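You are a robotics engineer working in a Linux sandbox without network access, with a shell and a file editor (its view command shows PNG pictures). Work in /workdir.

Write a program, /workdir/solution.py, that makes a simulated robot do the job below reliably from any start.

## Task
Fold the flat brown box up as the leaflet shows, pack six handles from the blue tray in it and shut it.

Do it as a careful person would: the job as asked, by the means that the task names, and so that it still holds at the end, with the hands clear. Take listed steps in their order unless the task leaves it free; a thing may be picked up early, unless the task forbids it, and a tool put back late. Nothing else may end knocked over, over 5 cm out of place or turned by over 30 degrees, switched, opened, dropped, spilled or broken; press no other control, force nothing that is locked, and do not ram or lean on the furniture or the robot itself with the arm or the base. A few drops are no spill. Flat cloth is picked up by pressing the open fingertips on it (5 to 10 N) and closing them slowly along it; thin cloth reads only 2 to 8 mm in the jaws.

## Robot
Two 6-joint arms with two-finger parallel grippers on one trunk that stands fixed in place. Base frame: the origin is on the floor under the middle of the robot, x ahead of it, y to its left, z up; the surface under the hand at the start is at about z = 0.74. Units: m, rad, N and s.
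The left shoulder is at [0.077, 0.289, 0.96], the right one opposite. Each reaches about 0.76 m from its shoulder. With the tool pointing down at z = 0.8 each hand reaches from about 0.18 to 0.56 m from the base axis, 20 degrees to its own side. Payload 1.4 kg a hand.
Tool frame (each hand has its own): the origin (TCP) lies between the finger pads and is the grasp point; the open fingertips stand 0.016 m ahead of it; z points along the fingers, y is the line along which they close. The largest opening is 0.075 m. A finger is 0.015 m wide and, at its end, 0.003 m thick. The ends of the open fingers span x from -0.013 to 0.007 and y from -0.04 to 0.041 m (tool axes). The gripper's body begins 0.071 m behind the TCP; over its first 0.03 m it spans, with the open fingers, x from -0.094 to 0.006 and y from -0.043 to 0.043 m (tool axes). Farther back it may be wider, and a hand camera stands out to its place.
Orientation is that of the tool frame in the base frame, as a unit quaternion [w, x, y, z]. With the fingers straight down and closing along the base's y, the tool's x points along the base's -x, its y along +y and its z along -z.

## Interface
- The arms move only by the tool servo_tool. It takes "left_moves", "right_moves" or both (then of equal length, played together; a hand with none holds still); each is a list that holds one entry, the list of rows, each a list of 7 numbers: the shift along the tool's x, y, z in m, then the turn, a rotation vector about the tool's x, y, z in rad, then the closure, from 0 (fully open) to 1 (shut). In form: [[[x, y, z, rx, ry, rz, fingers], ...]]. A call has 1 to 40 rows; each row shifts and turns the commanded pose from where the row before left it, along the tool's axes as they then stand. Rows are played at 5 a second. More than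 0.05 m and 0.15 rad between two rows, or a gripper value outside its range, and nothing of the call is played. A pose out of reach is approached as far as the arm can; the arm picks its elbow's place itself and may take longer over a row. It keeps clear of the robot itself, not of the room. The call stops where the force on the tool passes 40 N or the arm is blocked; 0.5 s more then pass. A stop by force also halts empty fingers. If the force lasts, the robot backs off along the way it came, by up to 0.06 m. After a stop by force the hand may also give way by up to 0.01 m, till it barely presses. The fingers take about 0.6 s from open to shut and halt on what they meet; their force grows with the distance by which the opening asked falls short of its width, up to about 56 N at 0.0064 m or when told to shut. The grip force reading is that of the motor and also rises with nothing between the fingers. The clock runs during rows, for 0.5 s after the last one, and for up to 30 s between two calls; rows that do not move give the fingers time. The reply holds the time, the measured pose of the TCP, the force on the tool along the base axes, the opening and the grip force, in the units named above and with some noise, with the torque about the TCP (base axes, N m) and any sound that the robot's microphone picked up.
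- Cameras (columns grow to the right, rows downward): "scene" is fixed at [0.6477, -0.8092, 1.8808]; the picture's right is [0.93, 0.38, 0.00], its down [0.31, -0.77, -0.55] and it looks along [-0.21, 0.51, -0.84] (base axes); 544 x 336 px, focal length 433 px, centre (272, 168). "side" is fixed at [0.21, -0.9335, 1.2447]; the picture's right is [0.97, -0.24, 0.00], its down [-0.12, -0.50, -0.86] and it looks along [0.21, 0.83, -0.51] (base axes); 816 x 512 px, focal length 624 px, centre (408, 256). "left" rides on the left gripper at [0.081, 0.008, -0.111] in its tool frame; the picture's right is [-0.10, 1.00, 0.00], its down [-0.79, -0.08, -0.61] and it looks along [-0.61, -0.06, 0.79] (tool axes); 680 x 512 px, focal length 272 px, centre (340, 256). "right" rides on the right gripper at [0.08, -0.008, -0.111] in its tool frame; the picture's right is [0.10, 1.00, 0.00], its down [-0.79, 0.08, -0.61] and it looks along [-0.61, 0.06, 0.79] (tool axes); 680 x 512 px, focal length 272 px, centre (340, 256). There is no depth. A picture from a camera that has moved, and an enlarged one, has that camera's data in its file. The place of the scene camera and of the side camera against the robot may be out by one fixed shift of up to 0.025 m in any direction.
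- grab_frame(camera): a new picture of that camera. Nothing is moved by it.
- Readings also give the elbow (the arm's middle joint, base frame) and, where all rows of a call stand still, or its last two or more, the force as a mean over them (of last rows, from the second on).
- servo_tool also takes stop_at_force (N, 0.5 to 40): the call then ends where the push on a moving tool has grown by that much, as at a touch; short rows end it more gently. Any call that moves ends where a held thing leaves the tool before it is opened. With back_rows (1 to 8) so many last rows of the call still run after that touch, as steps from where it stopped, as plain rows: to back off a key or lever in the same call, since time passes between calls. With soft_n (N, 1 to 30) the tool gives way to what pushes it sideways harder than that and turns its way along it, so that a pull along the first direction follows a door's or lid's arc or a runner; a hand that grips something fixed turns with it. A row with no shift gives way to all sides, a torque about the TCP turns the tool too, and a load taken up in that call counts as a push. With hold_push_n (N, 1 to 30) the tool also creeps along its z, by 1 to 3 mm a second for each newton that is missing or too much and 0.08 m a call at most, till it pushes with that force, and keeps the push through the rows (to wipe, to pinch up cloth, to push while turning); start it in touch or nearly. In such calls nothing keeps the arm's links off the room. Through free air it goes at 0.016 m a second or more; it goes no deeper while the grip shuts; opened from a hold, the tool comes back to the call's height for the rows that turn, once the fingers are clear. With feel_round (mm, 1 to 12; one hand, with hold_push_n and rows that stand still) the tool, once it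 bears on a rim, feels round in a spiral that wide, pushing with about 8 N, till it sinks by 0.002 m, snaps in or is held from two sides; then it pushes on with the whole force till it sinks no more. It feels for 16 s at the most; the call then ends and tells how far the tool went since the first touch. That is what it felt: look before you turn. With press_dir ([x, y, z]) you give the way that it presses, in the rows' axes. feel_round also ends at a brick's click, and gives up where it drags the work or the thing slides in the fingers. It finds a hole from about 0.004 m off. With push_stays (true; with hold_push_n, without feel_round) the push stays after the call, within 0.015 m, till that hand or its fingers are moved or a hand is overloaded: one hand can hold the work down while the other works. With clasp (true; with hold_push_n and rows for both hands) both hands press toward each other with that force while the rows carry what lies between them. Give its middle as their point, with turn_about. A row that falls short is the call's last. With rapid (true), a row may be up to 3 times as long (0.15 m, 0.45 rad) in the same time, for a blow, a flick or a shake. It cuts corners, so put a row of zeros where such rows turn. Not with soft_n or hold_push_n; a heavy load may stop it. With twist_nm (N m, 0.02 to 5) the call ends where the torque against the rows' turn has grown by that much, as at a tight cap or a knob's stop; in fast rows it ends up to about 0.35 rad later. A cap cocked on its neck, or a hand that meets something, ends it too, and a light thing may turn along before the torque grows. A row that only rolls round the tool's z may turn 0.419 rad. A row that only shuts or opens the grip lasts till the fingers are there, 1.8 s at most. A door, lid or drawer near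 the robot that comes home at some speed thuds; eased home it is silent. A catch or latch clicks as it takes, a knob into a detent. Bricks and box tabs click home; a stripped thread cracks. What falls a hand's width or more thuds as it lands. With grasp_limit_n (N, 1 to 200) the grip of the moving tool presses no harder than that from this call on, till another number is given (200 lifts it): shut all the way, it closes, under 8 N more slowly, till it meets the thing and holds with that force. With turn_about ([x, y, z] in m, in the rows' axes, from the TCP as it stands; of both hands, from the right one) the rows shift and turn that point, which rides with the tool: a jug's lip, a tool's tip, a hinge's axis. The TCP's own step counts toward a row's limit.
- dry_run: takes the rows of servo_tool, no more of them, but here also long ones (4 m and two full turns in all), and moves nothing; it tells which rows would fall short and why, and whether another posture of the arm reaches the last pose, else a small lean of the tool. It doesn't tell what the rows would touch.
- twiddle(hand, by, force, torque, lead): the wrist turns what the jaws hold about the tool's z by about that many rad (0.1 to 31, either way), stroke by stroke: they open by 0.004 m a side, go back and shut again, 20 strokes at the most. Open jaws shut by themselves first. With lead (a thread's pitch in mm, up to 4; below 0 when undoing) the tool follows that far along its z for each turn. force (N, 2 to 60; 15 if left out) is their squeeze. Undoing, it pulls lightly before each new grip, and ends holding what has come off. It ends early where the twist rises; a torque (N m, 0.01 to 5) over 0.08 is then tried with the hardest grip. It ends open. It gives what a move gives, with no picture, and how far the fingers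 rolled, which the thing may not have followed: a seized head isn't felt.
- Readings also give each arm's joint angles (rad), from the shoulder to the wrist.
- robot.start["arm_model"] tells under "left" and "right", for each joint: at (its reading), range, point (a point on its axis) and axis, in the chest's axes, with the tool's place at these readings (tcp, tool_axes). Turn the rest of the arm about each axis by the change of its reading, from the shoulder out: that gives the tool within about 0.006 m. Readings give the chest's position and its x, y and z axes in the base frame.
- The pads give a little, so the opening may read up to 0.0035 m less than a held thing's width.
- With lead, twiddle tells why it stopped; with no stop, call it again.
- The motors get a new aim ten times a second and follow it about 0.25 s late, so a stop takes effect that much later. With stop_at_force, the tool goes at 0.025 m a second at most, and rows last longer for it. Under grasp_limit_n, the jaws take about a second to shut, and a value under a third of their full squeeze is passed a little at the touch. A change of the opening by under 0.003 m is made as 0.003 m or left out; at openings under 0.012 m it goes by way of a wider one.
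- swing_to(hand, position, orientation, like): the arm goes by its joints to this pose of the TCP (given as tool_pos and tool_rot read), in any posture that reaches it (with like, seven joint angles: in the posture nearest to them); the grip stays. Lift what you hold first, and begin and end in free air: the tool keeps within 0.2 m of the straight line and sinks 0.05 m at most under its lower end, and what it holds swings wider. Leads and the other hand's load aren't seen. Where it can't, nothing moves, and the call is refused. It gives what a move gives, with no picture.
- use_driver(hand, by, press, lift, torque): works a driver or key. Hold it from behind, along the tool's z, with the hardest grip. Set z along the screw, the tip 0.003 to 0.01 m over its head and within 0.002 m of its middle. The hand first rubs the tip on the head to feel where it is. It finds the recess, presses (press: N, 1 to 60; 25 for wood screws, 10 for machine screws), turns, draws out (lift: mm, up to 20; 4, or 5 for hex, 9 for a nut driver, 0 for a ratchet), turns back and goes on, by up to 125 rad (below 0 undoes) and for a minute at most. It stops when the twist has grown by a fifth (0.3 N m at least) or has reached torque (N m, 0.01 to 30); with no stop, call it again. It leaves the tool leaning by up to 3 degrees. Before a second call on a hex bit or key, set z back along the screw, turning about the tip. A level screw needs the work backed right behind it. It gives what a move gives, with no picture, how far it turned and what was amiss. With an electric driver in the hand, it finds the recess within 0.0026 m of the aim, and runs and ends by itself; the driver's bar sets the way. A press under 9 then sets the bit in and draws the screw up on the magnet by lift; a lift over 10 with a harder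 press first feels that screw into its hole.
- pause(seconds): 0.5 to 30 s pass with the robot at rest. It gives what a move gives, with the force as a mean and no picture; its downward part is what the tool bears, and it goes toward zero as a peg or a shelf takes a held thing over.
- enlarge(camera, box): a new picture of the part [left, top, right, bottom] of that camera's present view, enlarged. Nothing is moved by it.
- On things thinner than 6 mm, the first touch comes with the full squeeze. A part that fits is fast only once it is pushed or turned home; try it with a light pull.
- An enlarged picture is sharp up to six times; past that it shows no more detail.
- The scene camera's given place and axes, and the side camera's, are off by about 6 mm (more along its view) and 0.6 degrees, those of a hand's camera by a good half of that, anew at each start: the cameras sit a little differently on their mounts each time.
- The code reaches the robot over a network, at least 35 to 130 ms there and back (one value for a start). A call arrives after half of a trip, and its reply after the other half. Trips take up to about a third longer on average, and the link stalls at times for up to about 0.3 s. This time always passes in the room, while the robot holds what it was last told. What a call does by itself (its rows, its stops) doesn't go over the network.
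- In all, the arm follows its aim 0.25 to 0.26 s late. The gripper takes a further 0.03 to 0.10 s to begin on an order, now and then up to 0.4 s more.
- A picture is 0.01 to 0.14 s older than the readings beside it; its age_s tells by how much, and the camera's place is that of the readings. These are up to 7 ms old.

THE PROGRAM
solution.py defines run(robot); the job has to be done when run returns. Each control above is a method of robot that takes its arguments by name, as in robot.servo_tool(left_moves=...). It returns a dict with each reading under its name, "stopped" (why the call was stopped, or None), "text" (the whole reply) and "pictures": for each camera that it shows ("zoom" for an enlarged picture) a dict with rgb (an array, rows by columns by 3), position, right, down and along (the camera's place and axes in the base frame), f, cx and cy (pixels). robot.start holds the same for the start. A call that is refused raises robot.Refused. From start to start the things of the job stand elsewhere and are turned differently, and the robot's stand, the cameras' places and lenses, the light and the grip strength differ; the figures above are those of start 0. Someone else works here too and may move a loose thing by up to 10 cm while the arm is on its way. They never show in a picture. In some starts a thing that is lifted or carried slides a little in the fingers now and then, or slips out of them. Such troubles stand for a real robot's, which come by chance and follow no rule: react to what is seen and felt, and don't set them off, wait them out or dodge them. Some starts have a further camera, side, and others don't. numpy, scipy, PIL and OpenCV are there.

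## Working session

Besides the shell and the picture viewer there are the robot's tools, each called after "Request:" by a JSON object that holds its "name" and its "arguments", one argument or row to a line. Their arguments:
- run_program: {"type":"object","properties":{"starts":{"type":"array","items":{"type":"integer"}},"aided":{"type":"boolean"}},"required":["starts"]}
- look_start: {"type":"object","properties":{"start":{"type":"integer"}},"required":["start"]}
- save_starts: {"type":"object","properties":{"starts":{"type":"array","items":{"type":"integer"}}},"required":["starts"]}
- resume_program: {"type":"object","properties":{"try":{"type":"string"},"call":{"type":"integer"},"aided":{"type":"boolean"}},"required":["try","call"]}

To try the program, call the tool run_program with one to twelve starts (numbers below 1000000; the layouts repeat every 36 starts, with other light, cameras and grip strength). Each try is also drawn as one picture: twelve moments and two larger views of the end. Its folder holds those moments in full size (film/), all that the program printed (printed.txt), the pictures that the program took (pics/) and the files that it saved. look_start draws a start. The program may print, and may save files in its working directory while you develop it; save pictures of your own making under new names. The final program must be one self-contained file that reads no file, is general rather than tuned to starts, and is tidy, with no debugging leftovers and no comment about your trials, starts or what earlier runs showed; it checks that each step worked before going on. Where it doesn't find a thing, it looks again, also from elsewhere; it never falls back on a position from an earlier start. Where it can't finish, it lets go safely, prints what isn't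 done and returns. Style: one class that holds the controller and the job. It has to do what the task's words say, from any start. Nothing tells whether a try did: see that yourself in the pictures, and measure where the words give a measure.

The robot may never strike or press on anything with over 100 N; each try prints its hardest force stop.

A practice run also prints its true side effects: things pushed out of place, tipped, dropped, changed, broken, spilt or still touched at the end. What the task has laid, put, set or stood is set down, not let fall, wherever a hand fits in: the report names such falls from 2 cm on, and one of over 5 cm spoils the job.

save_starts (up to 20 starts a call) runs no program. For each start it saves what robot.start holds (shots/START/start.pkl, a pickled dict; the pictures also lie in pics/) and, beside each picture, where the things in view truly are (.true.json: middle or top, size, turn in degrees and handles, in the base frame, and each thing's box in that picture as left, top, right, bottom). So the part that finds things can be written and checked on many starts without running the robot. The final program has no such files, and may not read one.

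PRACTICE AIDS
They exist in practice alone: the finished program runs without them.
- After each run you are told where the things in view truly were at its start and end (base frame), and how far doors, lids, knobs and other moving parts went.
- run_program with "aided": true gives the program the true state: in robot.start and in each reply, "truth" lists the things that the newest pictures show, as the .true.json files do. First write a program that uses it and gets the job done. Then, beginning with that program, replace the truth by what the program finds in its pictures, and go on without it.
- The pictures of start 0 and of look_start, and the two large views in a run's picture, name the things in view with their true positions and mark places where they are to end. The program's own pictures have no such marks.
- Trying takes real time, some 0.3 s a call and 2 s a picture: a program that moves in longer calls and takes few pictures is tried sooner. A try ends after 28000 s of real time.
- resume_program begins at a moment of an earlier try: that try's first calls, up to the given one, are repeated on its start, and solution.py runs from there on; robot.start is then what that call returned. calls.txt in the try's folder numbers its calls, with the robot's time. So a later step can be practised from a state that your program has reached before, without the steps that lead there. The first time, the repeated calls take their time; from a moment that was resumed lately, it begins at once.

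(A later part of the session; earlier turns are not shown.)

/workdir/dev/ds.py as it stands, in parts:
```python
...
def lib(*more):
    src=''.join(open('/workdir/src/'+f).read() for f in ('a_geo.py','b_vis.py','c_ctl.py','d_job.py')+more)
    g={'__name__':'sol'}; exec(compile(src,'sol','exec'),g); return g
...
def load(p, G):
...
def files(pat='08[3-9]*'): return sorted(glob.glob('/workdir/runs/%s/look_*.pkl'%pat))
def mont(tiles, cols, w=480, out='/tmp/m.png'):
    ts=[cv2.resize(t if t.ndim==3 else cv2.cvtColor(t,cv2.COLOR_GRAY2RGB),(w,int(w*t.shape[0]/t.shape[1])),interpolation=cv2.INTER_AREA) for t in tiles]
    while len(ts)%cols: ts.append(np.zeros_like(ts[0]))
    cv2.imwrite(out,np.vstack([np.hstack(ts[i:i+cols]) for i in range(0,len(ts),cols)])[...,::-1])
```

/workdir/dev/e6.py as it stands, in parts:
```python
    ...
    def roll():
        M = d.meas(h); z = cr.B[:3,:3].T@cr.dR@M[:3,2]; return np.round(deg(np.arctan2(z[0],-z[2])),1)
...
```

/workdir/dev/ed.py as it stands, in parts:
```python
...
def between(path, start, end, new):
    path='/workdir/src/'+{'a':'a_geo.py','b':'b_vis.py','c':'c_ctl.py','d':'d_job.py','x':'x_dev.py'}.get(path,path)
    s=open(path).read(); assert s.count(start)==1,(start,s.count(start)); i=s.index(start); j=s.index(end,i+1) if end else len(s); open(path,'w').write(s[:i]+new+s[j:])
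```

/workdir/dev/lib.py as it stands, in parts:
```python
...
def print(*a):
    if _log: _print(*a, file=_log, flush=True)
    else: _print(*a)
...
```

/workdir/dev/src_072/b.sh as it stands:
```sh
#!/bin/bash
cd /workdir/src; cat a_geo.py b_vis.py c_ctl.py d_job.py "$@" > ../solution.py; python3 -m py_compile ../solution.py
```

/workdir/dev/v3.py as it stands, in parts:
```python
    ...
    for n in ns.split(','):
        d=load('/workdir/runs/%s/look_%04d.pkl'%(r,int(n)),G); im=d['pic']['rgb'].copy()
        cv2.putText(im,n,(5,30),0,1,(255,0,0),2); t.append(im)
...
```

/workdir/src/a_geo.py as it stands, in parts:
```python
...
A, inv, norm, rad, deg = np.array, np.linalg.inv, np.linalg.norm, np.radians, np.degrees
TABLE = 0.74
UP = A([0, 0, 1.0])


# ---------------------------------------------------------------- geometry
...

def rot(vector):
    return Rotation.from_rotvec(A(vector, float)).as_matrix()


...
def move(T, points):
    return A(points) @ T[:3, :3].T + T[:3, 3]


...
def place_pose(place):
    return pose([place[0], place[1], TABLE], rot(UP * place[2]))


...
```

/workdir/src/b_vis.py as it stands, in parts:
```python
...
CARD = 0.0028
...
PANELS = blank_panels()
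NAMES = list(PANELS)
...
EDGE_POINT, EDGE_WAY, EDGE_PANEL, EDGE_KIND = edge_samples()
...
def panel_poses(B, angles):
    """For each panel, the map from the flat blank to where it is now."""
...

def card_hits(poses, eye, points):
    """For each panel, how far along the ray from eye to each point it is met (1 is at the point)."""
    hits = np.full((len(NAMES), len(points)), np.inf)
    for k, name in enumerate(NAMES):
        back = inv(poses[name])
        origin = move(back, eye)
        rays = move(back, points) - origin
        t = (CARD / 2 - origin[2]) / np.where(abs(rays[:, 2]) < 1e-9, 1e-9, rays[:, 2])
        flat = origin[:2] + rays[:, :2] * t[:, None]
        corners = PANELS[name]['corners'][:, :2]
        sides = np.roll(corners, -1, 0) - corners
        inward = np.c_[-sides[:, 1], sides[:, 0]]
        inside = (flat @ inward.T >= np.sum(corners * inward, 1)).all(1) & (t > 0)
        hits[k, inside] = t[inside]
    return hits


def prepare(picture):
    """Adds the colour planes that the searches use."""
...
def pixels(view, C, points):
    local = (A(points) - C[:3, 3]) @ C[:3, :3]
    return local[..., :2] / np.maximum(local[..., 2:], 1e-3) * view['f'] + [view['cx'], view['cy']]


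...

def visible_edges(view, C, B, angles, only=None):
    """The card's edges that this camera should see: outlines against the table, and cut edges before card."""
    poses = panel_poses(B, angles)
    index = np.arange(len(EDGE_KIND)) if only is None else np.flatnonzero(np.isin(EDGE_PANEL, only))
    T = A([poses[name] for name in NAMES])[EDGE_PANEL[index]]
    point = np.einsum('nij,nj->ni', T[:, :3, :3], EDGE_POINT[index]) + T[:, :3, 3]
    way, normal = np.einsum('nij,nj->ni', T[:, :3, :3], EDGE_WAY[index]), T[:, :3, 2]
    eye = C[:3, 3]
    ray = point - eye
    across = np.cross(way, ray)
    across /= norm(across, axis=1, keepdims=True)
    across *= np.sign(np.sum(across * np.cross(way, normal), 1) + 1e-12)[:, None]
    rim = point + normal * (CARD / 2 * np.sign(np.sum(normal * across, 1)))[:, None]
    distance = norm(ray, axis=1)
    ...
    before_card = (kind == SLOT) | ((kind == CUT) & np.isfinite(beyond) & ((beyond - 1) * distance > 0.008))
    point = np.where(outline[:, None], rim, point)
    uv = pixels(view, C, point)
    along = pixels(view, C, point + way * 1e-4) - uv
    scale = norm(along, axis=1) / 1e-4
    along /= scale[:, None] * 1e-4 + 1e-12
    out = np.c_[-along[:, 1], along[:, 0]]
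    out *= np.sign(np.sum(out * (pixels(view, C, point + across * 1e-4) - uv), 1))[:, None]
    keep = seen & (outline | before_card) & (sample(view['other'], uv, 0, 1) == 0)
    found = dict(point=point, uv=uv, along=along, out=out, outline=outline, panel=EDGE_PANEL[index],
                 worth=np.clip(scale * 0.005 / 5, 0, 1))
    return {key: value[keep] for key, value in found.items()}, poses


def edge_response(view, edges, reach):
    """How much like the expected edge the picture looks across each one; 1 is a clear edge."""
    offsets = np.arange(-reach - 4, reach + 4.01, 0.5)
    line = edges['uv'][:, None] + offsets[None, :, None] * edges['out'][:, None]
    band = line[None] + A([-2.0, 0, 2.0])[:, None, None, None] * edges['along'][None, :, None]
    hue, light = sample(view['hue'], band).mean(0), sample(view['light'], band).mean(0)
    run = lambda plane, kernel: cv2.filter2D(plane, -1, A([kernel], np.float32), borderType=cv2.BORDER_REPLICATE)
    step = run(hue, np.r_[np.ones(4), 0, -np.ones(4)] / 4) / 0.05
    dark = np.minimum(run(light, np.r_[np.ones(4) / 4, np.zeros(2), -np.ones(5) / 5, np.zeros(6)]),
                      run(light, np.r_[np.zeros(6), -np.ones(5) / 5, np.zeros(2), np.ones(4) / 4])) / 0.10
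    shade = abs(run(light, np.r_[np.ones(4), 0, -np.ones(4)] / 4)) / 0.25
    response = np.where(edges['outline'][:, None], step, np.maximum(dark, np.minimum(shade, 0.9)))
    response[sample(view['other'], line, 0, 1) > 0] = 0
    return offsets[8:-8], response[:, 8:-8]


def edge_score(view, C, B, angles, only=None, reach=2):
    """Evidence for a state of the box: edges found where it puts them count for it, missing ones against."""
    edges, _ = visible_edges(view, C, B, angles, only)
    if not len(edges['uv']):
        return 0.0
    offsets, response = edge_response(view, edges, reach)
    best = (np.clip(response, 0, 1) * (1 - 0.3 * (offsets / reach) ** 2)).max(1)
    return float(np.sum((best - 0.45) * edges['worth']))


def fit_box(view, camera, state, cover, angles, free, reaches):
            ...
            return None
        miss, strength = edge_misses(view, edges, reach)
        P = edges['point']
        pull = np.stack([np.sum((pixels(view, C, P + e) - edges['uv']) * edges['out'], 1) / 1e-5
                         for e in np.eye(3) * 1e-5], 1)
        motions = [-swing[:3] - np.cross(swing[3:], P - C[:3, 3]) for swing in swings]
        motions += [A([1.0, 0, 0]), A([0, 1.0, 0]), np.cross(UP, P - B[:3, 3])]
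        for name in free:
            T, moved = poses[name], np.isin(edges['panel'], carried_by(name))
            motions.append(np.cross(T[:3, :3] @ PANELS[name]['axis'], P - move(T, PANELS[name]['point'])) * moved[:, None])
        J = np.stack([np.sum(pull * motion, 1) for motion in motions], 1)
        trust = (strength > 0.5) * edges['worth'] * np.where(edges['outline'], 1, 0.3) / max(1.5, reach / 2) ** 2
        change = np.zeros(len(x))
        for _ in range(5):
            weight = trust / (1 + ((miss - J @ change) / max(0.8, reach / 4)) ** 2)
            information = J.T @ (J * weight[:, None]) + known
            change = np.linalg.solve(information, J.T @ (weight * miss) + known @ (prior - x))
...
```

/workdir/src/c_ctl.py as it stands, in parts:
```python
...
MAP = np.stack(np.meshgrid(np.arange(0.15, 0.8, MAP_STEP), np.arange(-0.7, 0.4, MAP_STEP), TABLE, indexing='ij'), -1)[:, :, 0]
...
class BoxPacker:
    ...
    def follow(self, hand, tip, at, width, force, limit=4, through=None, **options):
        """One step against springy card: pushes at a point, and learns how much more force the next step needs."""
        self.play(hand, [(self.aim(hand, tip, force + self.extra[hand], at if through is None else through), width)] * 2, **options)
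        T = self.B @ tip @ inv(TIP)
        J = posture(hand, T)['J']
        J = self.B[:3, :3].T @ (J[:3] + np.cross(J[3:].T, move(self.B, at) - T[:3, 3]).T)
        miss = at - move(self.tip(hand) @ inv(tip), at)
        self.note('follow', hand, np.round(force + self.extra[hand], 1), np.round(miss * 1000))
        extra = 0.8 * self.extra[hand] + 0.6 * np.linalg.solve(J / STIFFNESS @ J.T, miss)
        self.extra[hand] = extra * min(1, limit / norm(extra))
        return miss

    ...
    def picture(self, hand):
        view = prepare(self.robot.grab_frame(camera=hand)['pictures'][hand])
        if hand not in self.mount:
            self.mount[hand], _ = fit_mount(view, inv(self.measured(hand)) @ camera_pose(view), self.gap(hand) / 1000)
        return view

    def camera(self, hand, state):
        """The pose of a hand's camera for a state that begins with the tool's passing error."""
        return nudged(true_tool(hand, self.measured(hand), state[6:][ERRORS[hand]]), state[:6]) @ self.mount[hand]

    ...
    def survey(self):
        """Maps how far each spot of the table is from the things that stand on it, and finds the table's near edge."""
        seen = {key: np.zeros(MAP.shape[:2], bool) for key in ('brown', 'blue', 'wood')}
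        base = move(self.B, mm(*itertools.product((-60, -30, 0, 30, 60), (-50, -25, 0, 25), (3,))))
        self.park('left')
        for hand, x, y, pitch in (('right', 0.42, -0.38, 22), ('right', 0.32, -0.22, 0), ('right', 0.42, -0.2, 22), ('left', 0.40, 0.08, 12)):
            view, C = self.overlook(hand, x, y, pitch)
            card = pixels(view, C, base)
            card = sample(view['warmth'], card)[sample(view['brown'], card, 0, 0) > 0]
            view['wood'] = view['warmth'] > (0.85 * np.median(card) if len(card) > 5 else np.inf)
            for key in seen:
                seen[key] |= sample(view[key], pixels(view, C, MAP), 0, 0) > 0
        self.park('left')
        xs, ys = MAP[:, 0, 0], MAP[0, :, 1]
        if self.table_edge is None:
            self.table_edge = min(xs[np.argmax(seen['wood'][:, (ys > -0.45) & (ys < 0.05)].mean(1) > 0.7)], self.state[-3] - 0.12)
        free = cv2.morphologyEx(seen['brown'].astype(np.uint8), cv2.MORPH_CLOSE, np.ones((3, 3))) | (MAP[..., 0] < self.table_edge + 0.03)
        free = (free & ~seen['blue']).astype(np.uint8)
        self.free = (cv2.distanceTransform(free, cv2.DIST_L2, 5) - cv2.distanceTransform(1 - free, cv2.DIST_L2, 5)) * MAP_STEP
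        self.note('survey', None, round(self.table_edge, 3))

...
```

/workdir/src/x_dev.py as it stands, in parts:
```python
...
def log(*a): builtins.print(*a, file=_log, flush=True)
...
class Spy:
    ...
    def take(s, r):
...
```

```bash
cd /workdir/dev; cat > v5.py <<'E'
from ds import *
G=lib(); globals().update({k:v for k,v in G.items() if not k.startswith('__')})
tiles=[]
for run in ('083_start3','083_start0','083_start19'):
  for hand in ('right',):
    H={k:np.zeros((200,200)) for k in 'cfto'}; H2={k:np.zeros((200,200)) for k in 'cfto'}
    for p in files(run)[::2]:
        d=load(p,G); s=d['s']
        if d['hand']!=hand or d['kind']!='look' or (d['true']['back']>80 and d['true']['lid']<40): continue
        v=prepare(d['pic']); C=s.camera(hand,np.r_[np.zeros(6),s.state]); P=panel_poses(place_pose(d['place']),d['true']); m=np.zeros((512,680),np.uint8)
        for n,q in PANELS.items():
            w=move(P[n],q['corners'])
            if ((w-C[:3,3])@C[:3,2]).min()>0.02: cv2.fillConvexPoly(m,np.int32(pixels(v,C,w)),1)
        rgb=np.log(cv2.GaussianBlur(v['rgb'].astype(np.float32),(0,0),1.5)+4); a=rgb[...,0]-rgb[...,1]; b=rgb[...,1]-rgb[...,2]
        k=np.ones((15,15),np.uint8); br=cv2.erode(v['brown'].astype(np.uint8),np.ones((5,5),np.uint8))>0; i=(cv2.erode(m,k)>0)&br
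        yy,xx=np.mgrid[:512,:680]; ray=np.stack([(xx-340)/v['f'],(yy-256)/v['f'],np.ones_like(xx)],-1)@C[:3,:3].T; X=C[0,3]+ray[...,0]*(TABLE-C[2,3])/ray[...,2]
        o=(cv2.dilate(m,k)==0)&br&(ray[...,2]<0)
        for key,mk in (('c',i),('t',o&(X>0.33)&(X<0.6)),('f',o&(X<0.18))):
            H[key]+=np.histogram2d(b[mk],a[mk],200,[[0,0.8],[0,0.8]])[0]
            H2[key]+=np.histogram2d(rgb[...,1][mk],v['hue'][mk],200,[[2.5,5.5],[-0.3,0.3]])[0]
    for h in (H,H2):
        im=np.stack([np.log1p(h[k]/h[k].sum()*1e5) for k in 'tcf'],-1); tiles.append(np.uint8(np.clip(im/7*255,0,255))[::-1])
mont(tiles[::2]+tiles[1::2],3,400)
E
python3 v5.py
```

```text
(no output)
```

View /tmp/m.png

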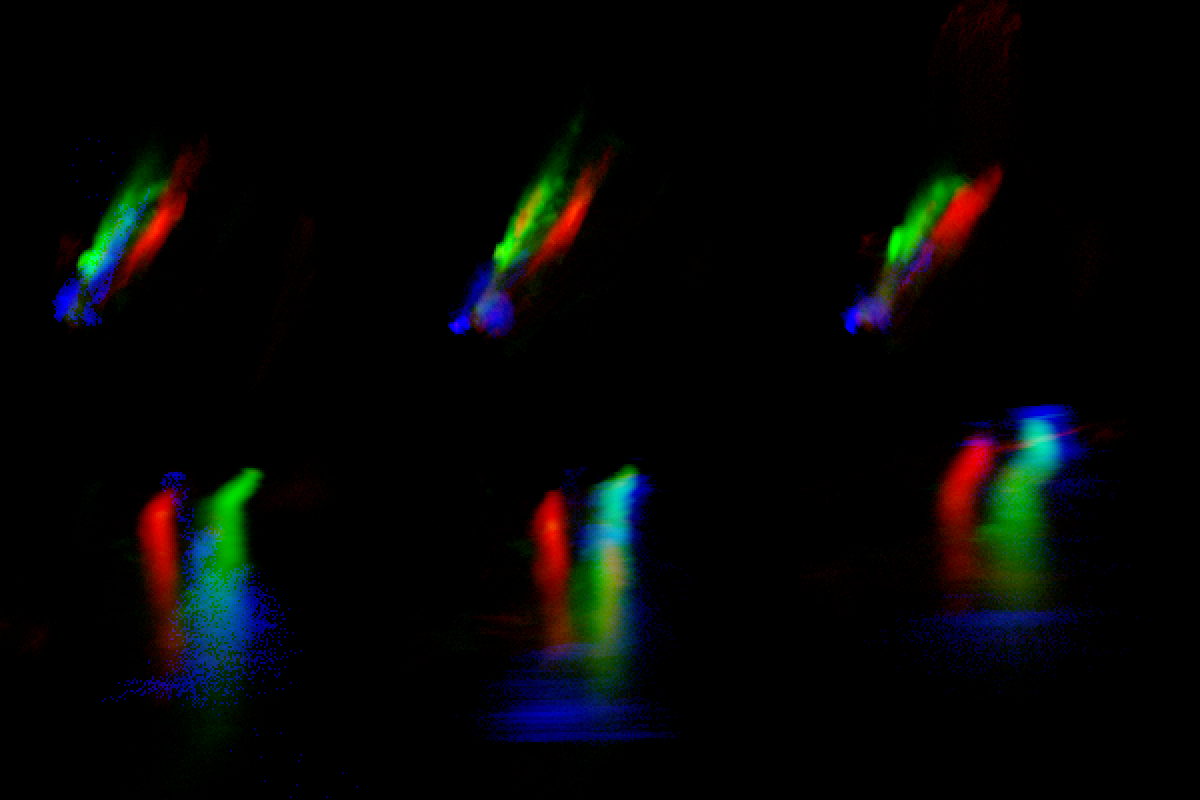

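```bash
cd /workdir; cp -r src dev/src_083; cat > /tmp/p1.py <<'E'
import sys; sys.path.insert(0,'/workdir/dev'); from ed import *
sub('a', '''    return Rotation.from_rotvec(A(vector, float)).as_matrix()
''', '''    return cv2.Rodrigues(A(vector, float))[0]
''')
sub('a', '''def rot(vector):''', '''def cross(a, b):
    a, b = np.asarray(a), np.asarray(b)
    return a[..., [1, 2, 0]] * b[..., [2, 0, 1]] - a[..., [2, 0, 1]] * b[..., [1, 2, 0]]


def rot(vector):''')
for f in 'a_geo.py b_vis.py c_ctl.py d_job.py'.split():
    p='/workdir/src/'+f; s=open(p).read().replace('np.cross(','cross('); open(p,'w').write(s)
E
python3 /tmp/p1.py; cd dev; cat mock.py | head -40; python3 - <<'E'
import numpy as np, timeit
a=np.random.rand(3); b=np.random.rand(3); i,j=np.array([1,2,0]),np.array([2,0,1])
print(timeit.timeit(lambda: np.cross(a,b),number=5000)/5000*1e6, timeit.timeit(lambda: a[..., [1, 2, 0]] * b[..., [2, 0, 1]] - a[..., [2, 0, 1]] * b[..., [1, 2, 0]],number=5000)/5000*1e6,
 timeit.timeit(lambda: a.take(i,-1)*b.take(j,-1)-a.take(j,-1)*b.take(i,-1),number=5000)/5000*1e6, timeit.timeit(lambda: np.c_[a,b,a],number=5000)/5000*1e6, timeit.timeit(lambda: np.r_[a,b,a],number=5000)/5000*1e6)
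E
```

```text
import sys,os,pickle
os.chdir('/tmp'); exec(open('/workdir/solution.py').read())
log=print
L=pickle.load(open('/workdir/dev/lay.pkl','rb'))
class Fake:
    Refused=Exception
    def __init__(s,i): s.start=pickle.load(open('/workdir/shots/%d/start.pkl'%i,'rb')); s.r=dict(s.start,stopped=None,text=''); s.n=s.rows=0; s.low=2.2
    def servo_tool(s,**k):
        s.n+=1
        for h in HANDS:
            for row in k.get(h+'_moves',[[]])[0]:
                w,x,y,z=s.r[h+'_tool_rot']; T=pose(s.r[h+'_tool_pos'],Rotation.from_quat([x,y,z,w]).as_matrix())@pose(row[:3],rot(row[3:6])); s.rows+=1
                assert norm(row[:3])<=.05 and norm(row[3:6])<=.15
                r=posture(h,T)['room']
                if r<-0.1: s.bad=min(getattr(s,'bad',0),r)
                s.r[h+'_tool_pos']=T[:3,3]; s.r[h+'_tool_rot']=np.roll(Rotation.from_matrix(T[:3,:3]).as_quat(),1); s.r[h+'_finger_gap']=max(s.low,75*(1-row[6]))/1000
        return dict(s.r)
    def pause(s,**k): return dict(s.r)
class Mock(BoxPacker):
    def note(s,tag,hand=None,*w):
        if getattr(s.robot,'bad',0): print('   OUT',s.step,tag,round(s.robot.bad,2)); s.robot.bad=0
        if tag=='choose':
            r,f=float(w[1].split()[1]),min(float(w[1].split()[3]),float((w[1].split()+[0,99])[5])-12)
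            if r<0.14 or f<-4 or V: print('  ',s.step,hand,*w)
        elif tag in('arrange','tight'): print('  ',s.step,tag,*w)
        elif tag=='plan' and (V or w[-1][[0,2]].min()<.14 or w[-1][[1,3]].min()<.001): print('  ',*w)
    def repeat(s,f,t,done,step,*a): s.step=step.__name__+' '+str(a[0] if a and isinstance(a[0],str) else ''); super().repeat(f,t,done,step,*a)
    def nip_side(s,name,reach): super().nip_side(name,reach); s.angles[name]=14
    def look(s,*a,**k): pass
    def survey(s):
        l=s.l; P=MAP[...,:2].astype(np.float32); free=np.ones(MAP.shape[:2],np.uint8); cell=lambda Q: np.int32(((Q[:,:2]-MAP[0,0,:2])/MAP_STEP)[:,::-1])
        cv2.fillConvexPoly(free,cell(l['tray']),0); free[(MAP[...,0]>l['xmax']+0.012)&(MAP[...,1]<0.02)]=0; free[MAP[...,1]<-0.62]=0
        s.table_edge=min(.37,l['place'][0]-0.135); s.free=(cv2.distanceTransform(free,2,5)-cv2.distanceTransform(1-free,2,5))*MAP_STEP; s.park('left')
    def see_handles(s,hand): return s.H
    def contents(s,hand): s.step='pack'; return s.done,[]
    def search_handles(s): return sorted(s.H,key=lambda h:h[0])
    def pack_handle(s,h,slot): s.done.append(np.r_[move(s.B,mm(*slot,17)),0]); s.robot.low=26; r=super().pack_handle(h,slot); s.robot.low=2.2; return r
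V=len(sys.argv)>2
for i in eval(sys.argv[1]):
    r=Fake(i); d=Mock(r); d.l=L[i]; d.step='cal'; d.done=[]; d.H=[np.r_[h[:3],rad(h[3]%180-90)] for h in L[i]['H']]; print(i,np.round(L[i]['place']*[1000,1000,57.3]))
43.29427820048295 21.095091399911325 5.967456600046717 20.861934800632298 6.993645000329707
```

```bash
cd /workdir; cat > /tmp/p2.py <<'E'
import sys; sys.path.insert(0,'/workdir/dev'); from ed import *
sub('a', '''    a, b = np.asarray(a), np.asarray(b)
    return a[..., [1, 2, 0]] * b[..., [2, 0, 1]] - a[..., [2, 0, 1]] * b[..., [1, 2, 0]]
''', '''    a, b = np.asarray(a), np.asarray(b)
    return a.take(NEXT, -1) * b.take(LAST, -1) - a.take(LAST, -1) * b.take(NEXT, -1)
''')
sub('a', '''UP = A([0, 0, 1.0])
''', '''UP = A([0, 0, 1.0])
NEXT, LAST = A([1, 2, 0]), A([2, 0, 1])
''')
between('b', 'def card_hits(', 'def visible_edges(', '''CORNERS = A([np.pad(panel['corners'], ((0, 7 - len(panel['corners'])), (0, 0)), 'edge') for panel in PANELS.values()])
INWARD = cross(UP, np.roll(CORNERS, -1, 1) - CORNERS)


def card_hits(poses, eye, points):
    """For each panel, how far along the ray from eye to each point it is met (1 is at the point)."""
    origin, rays = (eye - poses[:, None, :3, 3]) @ poses[:, :3, :3], (points - eye) @ poses[:, :3, :3]
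    t = (CARD / 2 - origin[..., 2]) / (rays[..., 2] + 1e-12)
    inside = INWARD @ (origin + rays * t[..., None]).transpose(0, 2, 1) >= np.sum(CORNERS * INWARD, 2, keepdims=True)
    return np.where(inside.all(1) & (t > 0), t, np.inf)


# ---------------------------------------------------------------- the pictures

def colours(picture):
    """Adds the colour planes that the searches use."""
    rgb = cv2.GaussianBlur(picture['rgb'].astype(np.float32), (0, 0), 0.8)
    red, green, blue = rgb[..., 0], rgb[..., 1], rgb[..., 2]
    orange = (red - blue > 0.64 * red + 2) & (green < 0.63 * red)
    brown = (red - blue > 0.2 * red + 3) & (green > blue) & ~orange
    return dict(picture, hue=(green - (red + blue) / 2) / np.maximum(red - blue, 8), light=np.log(rgb.mean(2) + 6),
                brown=brown, orange=orange, blue=blue - red > 0.3 * blue + 5, warmth=(red - blue) / (red + 1))


def wood_colour(view):
    """The table's hue and warmth in a picture of much table; card is yellower and paler."""
    hue = cv2.GaussianBlur(view['hue'], (0, 0), 2)
    lit = view['brown'] & (view['warmth'] > 0.33) & (view['light'] > np.median(view['light'][view['brown']]) - 0.3)
    counts, steps = np.histogram(hue[lit], 50, (-0.25, 0.25))
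    first = np.argmax(counts > 0.25 * counts.max())
    wood = lit & (abs(hue - steps[first + counts[first:first + 5].argmax()]) < 0.025)
    return float(np.median(hue[wood])), float(np.median(view['warmth'][wood]))


def prepare(view, wood):
    """Adds how much each pixel looks like card (1) or like what lies behind it (-1), and what may hide the card."""
    pale = view['warmth'] < wood[1] - 0.2
    dark = view['light'] < np.median(view['light'][view['brown']]) - 0.45
    other = cv2.morphologyEx(np.uint8(pale & dark & ~view['blue']), cv2.MORPH_OPEN, np.ones((5, 5))) | view['orange']
    other = cv2.dilate(other, np.ones((5, 5)))
    card = np.minimum((view['hue'] - wood[0]) / 0.05 - 1, (view['warmth'] - wood[1] + 0.2) / 0.05)
    card = np.clip(card, -1.2, 1.2)
    coarse = np.clip(2 * cv2.resize(card, None, fx=0.25, fy=0.25, interpolation=cv2.INTER_AREA), -1, 1)
    return dict(view, card=card, other=other, coarse=coarse * cv2.resize(1 - other, coarse.shape[::-1], interpolation=cv2.INTER_AREA))


def pixels(view, C, points):
    local = (A(points) - C[:3, 3]) @ C[:3, :3]
    return local[..., :2] / np.maximum(local[..., 2:], 1e-3) * view['f'] + [view['cx'], view['cy']]


def sample(plane, uv, outside=None):
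    """A plane's values at pixel places; beyond its border, the nearest ones or a given value."""
    border = dict(borderMode=cv2.BORDER_REPLICATE) if outside is None else dict(borderValue=outside)
    places = np.float32(np.clip(uv, -1e4, 1e4) - 0.5).reshape(-1, uv.shape[-2], 2)
    return cv2.remap(plane.view(np.uint8) if plane.dtype == bool else plane, places, None, cv2.INTER_LINEAR, **border).reshape(uv.shape[:-1])


def silhouette(view, C, B, angles):
    """Which pixels of the coarse picture the box covers."""
    poses = inv(C) @ A(list(panel_poses(B, angles).values()))
    local = CORNERS @ poses[:, :3, :3].transpose(0, 2, 1) + poses[:, None, :3, 3]
    mask = np.zeros(view['coarse'].shape, np.uint8)
    for corners in local[local[..., 2].max(1) > 0.02]:
        if corners[:, 2].min() < 0.02:
            corners = np.linspace(corners, np.roll(corners, -1, 0), 12, axis=1).reshape(-1, 3)
            corners = corners[corners[:, 2] > 0.02]
        uv = corners[:, :2] / corners[:, 2:] * view['f'] + [view['cx'], view['cy']]
        cv2.fillConvexPoly(mask, np.int32(uv * 2 - 4), 1, shift=3)
    return mask > 0


''')
sub('b', '''    poses = panel_poses(B, angles)
    index = np.arange(len(EDGE_KIND)) if only is None else np.flatnonzero(np.isin(EDGE_PANEL, only))
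    T = A([poses[name] for name in NAMES])[EDGE_PANEL[index]]
''', '''    poses = A(list(panel_poses(B, angles).values()))
    index = np.arange(len(EDGE_KIND)) if only is None else np.flatnonzero(np.isin(EDGE_PANEL, only))
    T = poses[EDGE_PANEL[index]]
''')
sub('b', "(sample(view['other'], uv, 0, 1) == 0)", "(sample(view['other'], uv, 1) == 0)")
sub('b', "    hue, light = sample(view['hue'], band).mean(0), sample(view['light'], band).mean(0)", "    card, light = sample(view['card'], band).mean(0), sample(view['light'], band).mean(0)")
sub('b', "run(hue, np.r_[np.ones(4), 0, -np.ones(4)] / 4) / 0.05", "run(card, np.r_[np.ones(4), 0, -np.ones(4)] / 4)")
sub('b', "sample(view['other'], line, 0, 1) > 0", "sample(view['other'], line, 1) > 0")
sub('b', "T, moved = poses[name], np", "T, moved = poses[NAMES.index(name)], np")
sub('c', "sample(view['brown'], card, 0, 0) > 0", "sample(view['brown'], card, 0) > 0")
sub('c', "sample(view[key], pixels(view, C, MAP), 0, 0) > 0", "sample(view[key], pixels(view, C, MAP), 0) > 0")
E
python3 /tmp/p2.py; cd dev; cat >> ds.py <<'E'
_wood={}
def view_of(d,G):
    run=os.path.dirname(d['path']); key=(run,d['hand'])
    if key not in _wood:
        for p in sorted(glob.glob(run+'/look_*.pkl')):
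            e=load(p,G)
            if e['hand']==d['hand']: _wood[key]=G['wood_colour'](G['colours'](e['pic'])); break
    return G['prepare'](G['colours'](d['pic']),_wood[key])
def overlay(G,view,C,B,angles,im=None,col=(0,255,0)):
    im=view['rgb'].copy() if im is None else im
    e,_=G['visible_edges'](view,C,B,angles)
    for uv,o in zip(e['uv'],e['outline']): cv2.circle(im,tuple(np.int32(uv)),2,col if o else (0,255,255),-1)
    return im
E
cat > v6.py <<'E'
from ds import *
import ds,time
G=lib(); t=[]
for a in sys.argv[2:]:
    r,ns=a.split(':')
    for n in ns.split(','):
        d=load('/workdir/runs/%s/look_%04d.pkl'%(r,int(n)),G); v=view_of(d,G); s=d['s']; C=s.camera(d['hand'],np.r_[np.zeros(6),s.state]); B=G['place_pose'](d['place'])
        im=cv2.cvtColor(np.uint8(np.clip(128+v['card']*100,0,255)),cv2.COLOR_GRAY2RGB); im[v['other']>0]=(60,60,160)
        im=overlay(G,v,C,B,d['true'],im,(255,0,0)); cv2.putText(im,n,(5,30),0,1,(255,0,0),2); t.append(im)
for f in ('edge_score','silhouette','visible_edges'):
    t0=time.time(); [G[f](v,C,B,d['true']) for _ in range(20)]; print(f,(time.time()-t0)*50,'ms')
print(ds._wood)
mont(t,int(sys.argv[1]),w=1600//int(sys.argv[1]))
E
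python3 v6.py 4 083_start3:31,42,132,247,376,405,469,491,632,683,840,611 083_start19:31,42,56 083_start0:31
```

```text
Traceback (most recent call last):
  File "/workdir/dev/v6.py", line 7, in <module>
    d=load('/workdir/runs/%s/look_%04d.pkl'%(r,int(n)),G); v=view_of(d,G); s=d['s']; C=s.camera(d['hand'],np.r_[np.zeros(6),s.state]); B=G['place_pose'](d['place'])
  File "/workdir/dev/ds.py", line 8, in load
    d=pickle.load(open(p,'rb')); d['path']=p
                  ~~~~^^^^^^^^
FileNotFoundError: [Errno 2] No such file or directory: '/workdir/runs/083_start19/look_0031.pkl'
```

```bash
cd /workdir/dev; ls ../runs/083_start19/look_* | sed 's/.*look_0*//; s/.pkl//' | tr '\n' ' '; L=$(ls ../runs/083_start19/look_* | sed 's/.*look_0*//; s/.pkl//' | sed -n '1p;12p;30p;55p' | paste -sd,); python3 v6.py 4 083_start3:31,42,132,247,376,405,469,491,632,683,840,611 083_start19:$L
```

```text
3 5 7 10 12 24 30 36 41 55 66 77 79 85 92 96 110 117 130 141 152 160 172 180 194 201 214 222 235 246 253 271 283 294 296 302 338 350 352 385 396 403 416 423 438 446 459 466 479 482 483 486 489 498 505 506 509 519 526 527 529 538 546 547 549 557 565 566 568 576 582 583 585 595 edge_score 6.244170665740967 ms
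silhouette 1.3522863388061523 ms
visible_edges 5.0597310066223145 ms
{('/workdir/runs/083_start3', 'right'): (-0.05974992737174034, 0.4897346496582031), ('/workdir/runs/083_start3', 'left'): (-0.04808930307626724, 0.4694777727127075), ('/workdir/runs/083_start19', 'right'): (0.06171317771077156, 0.4001418352127075)}
```

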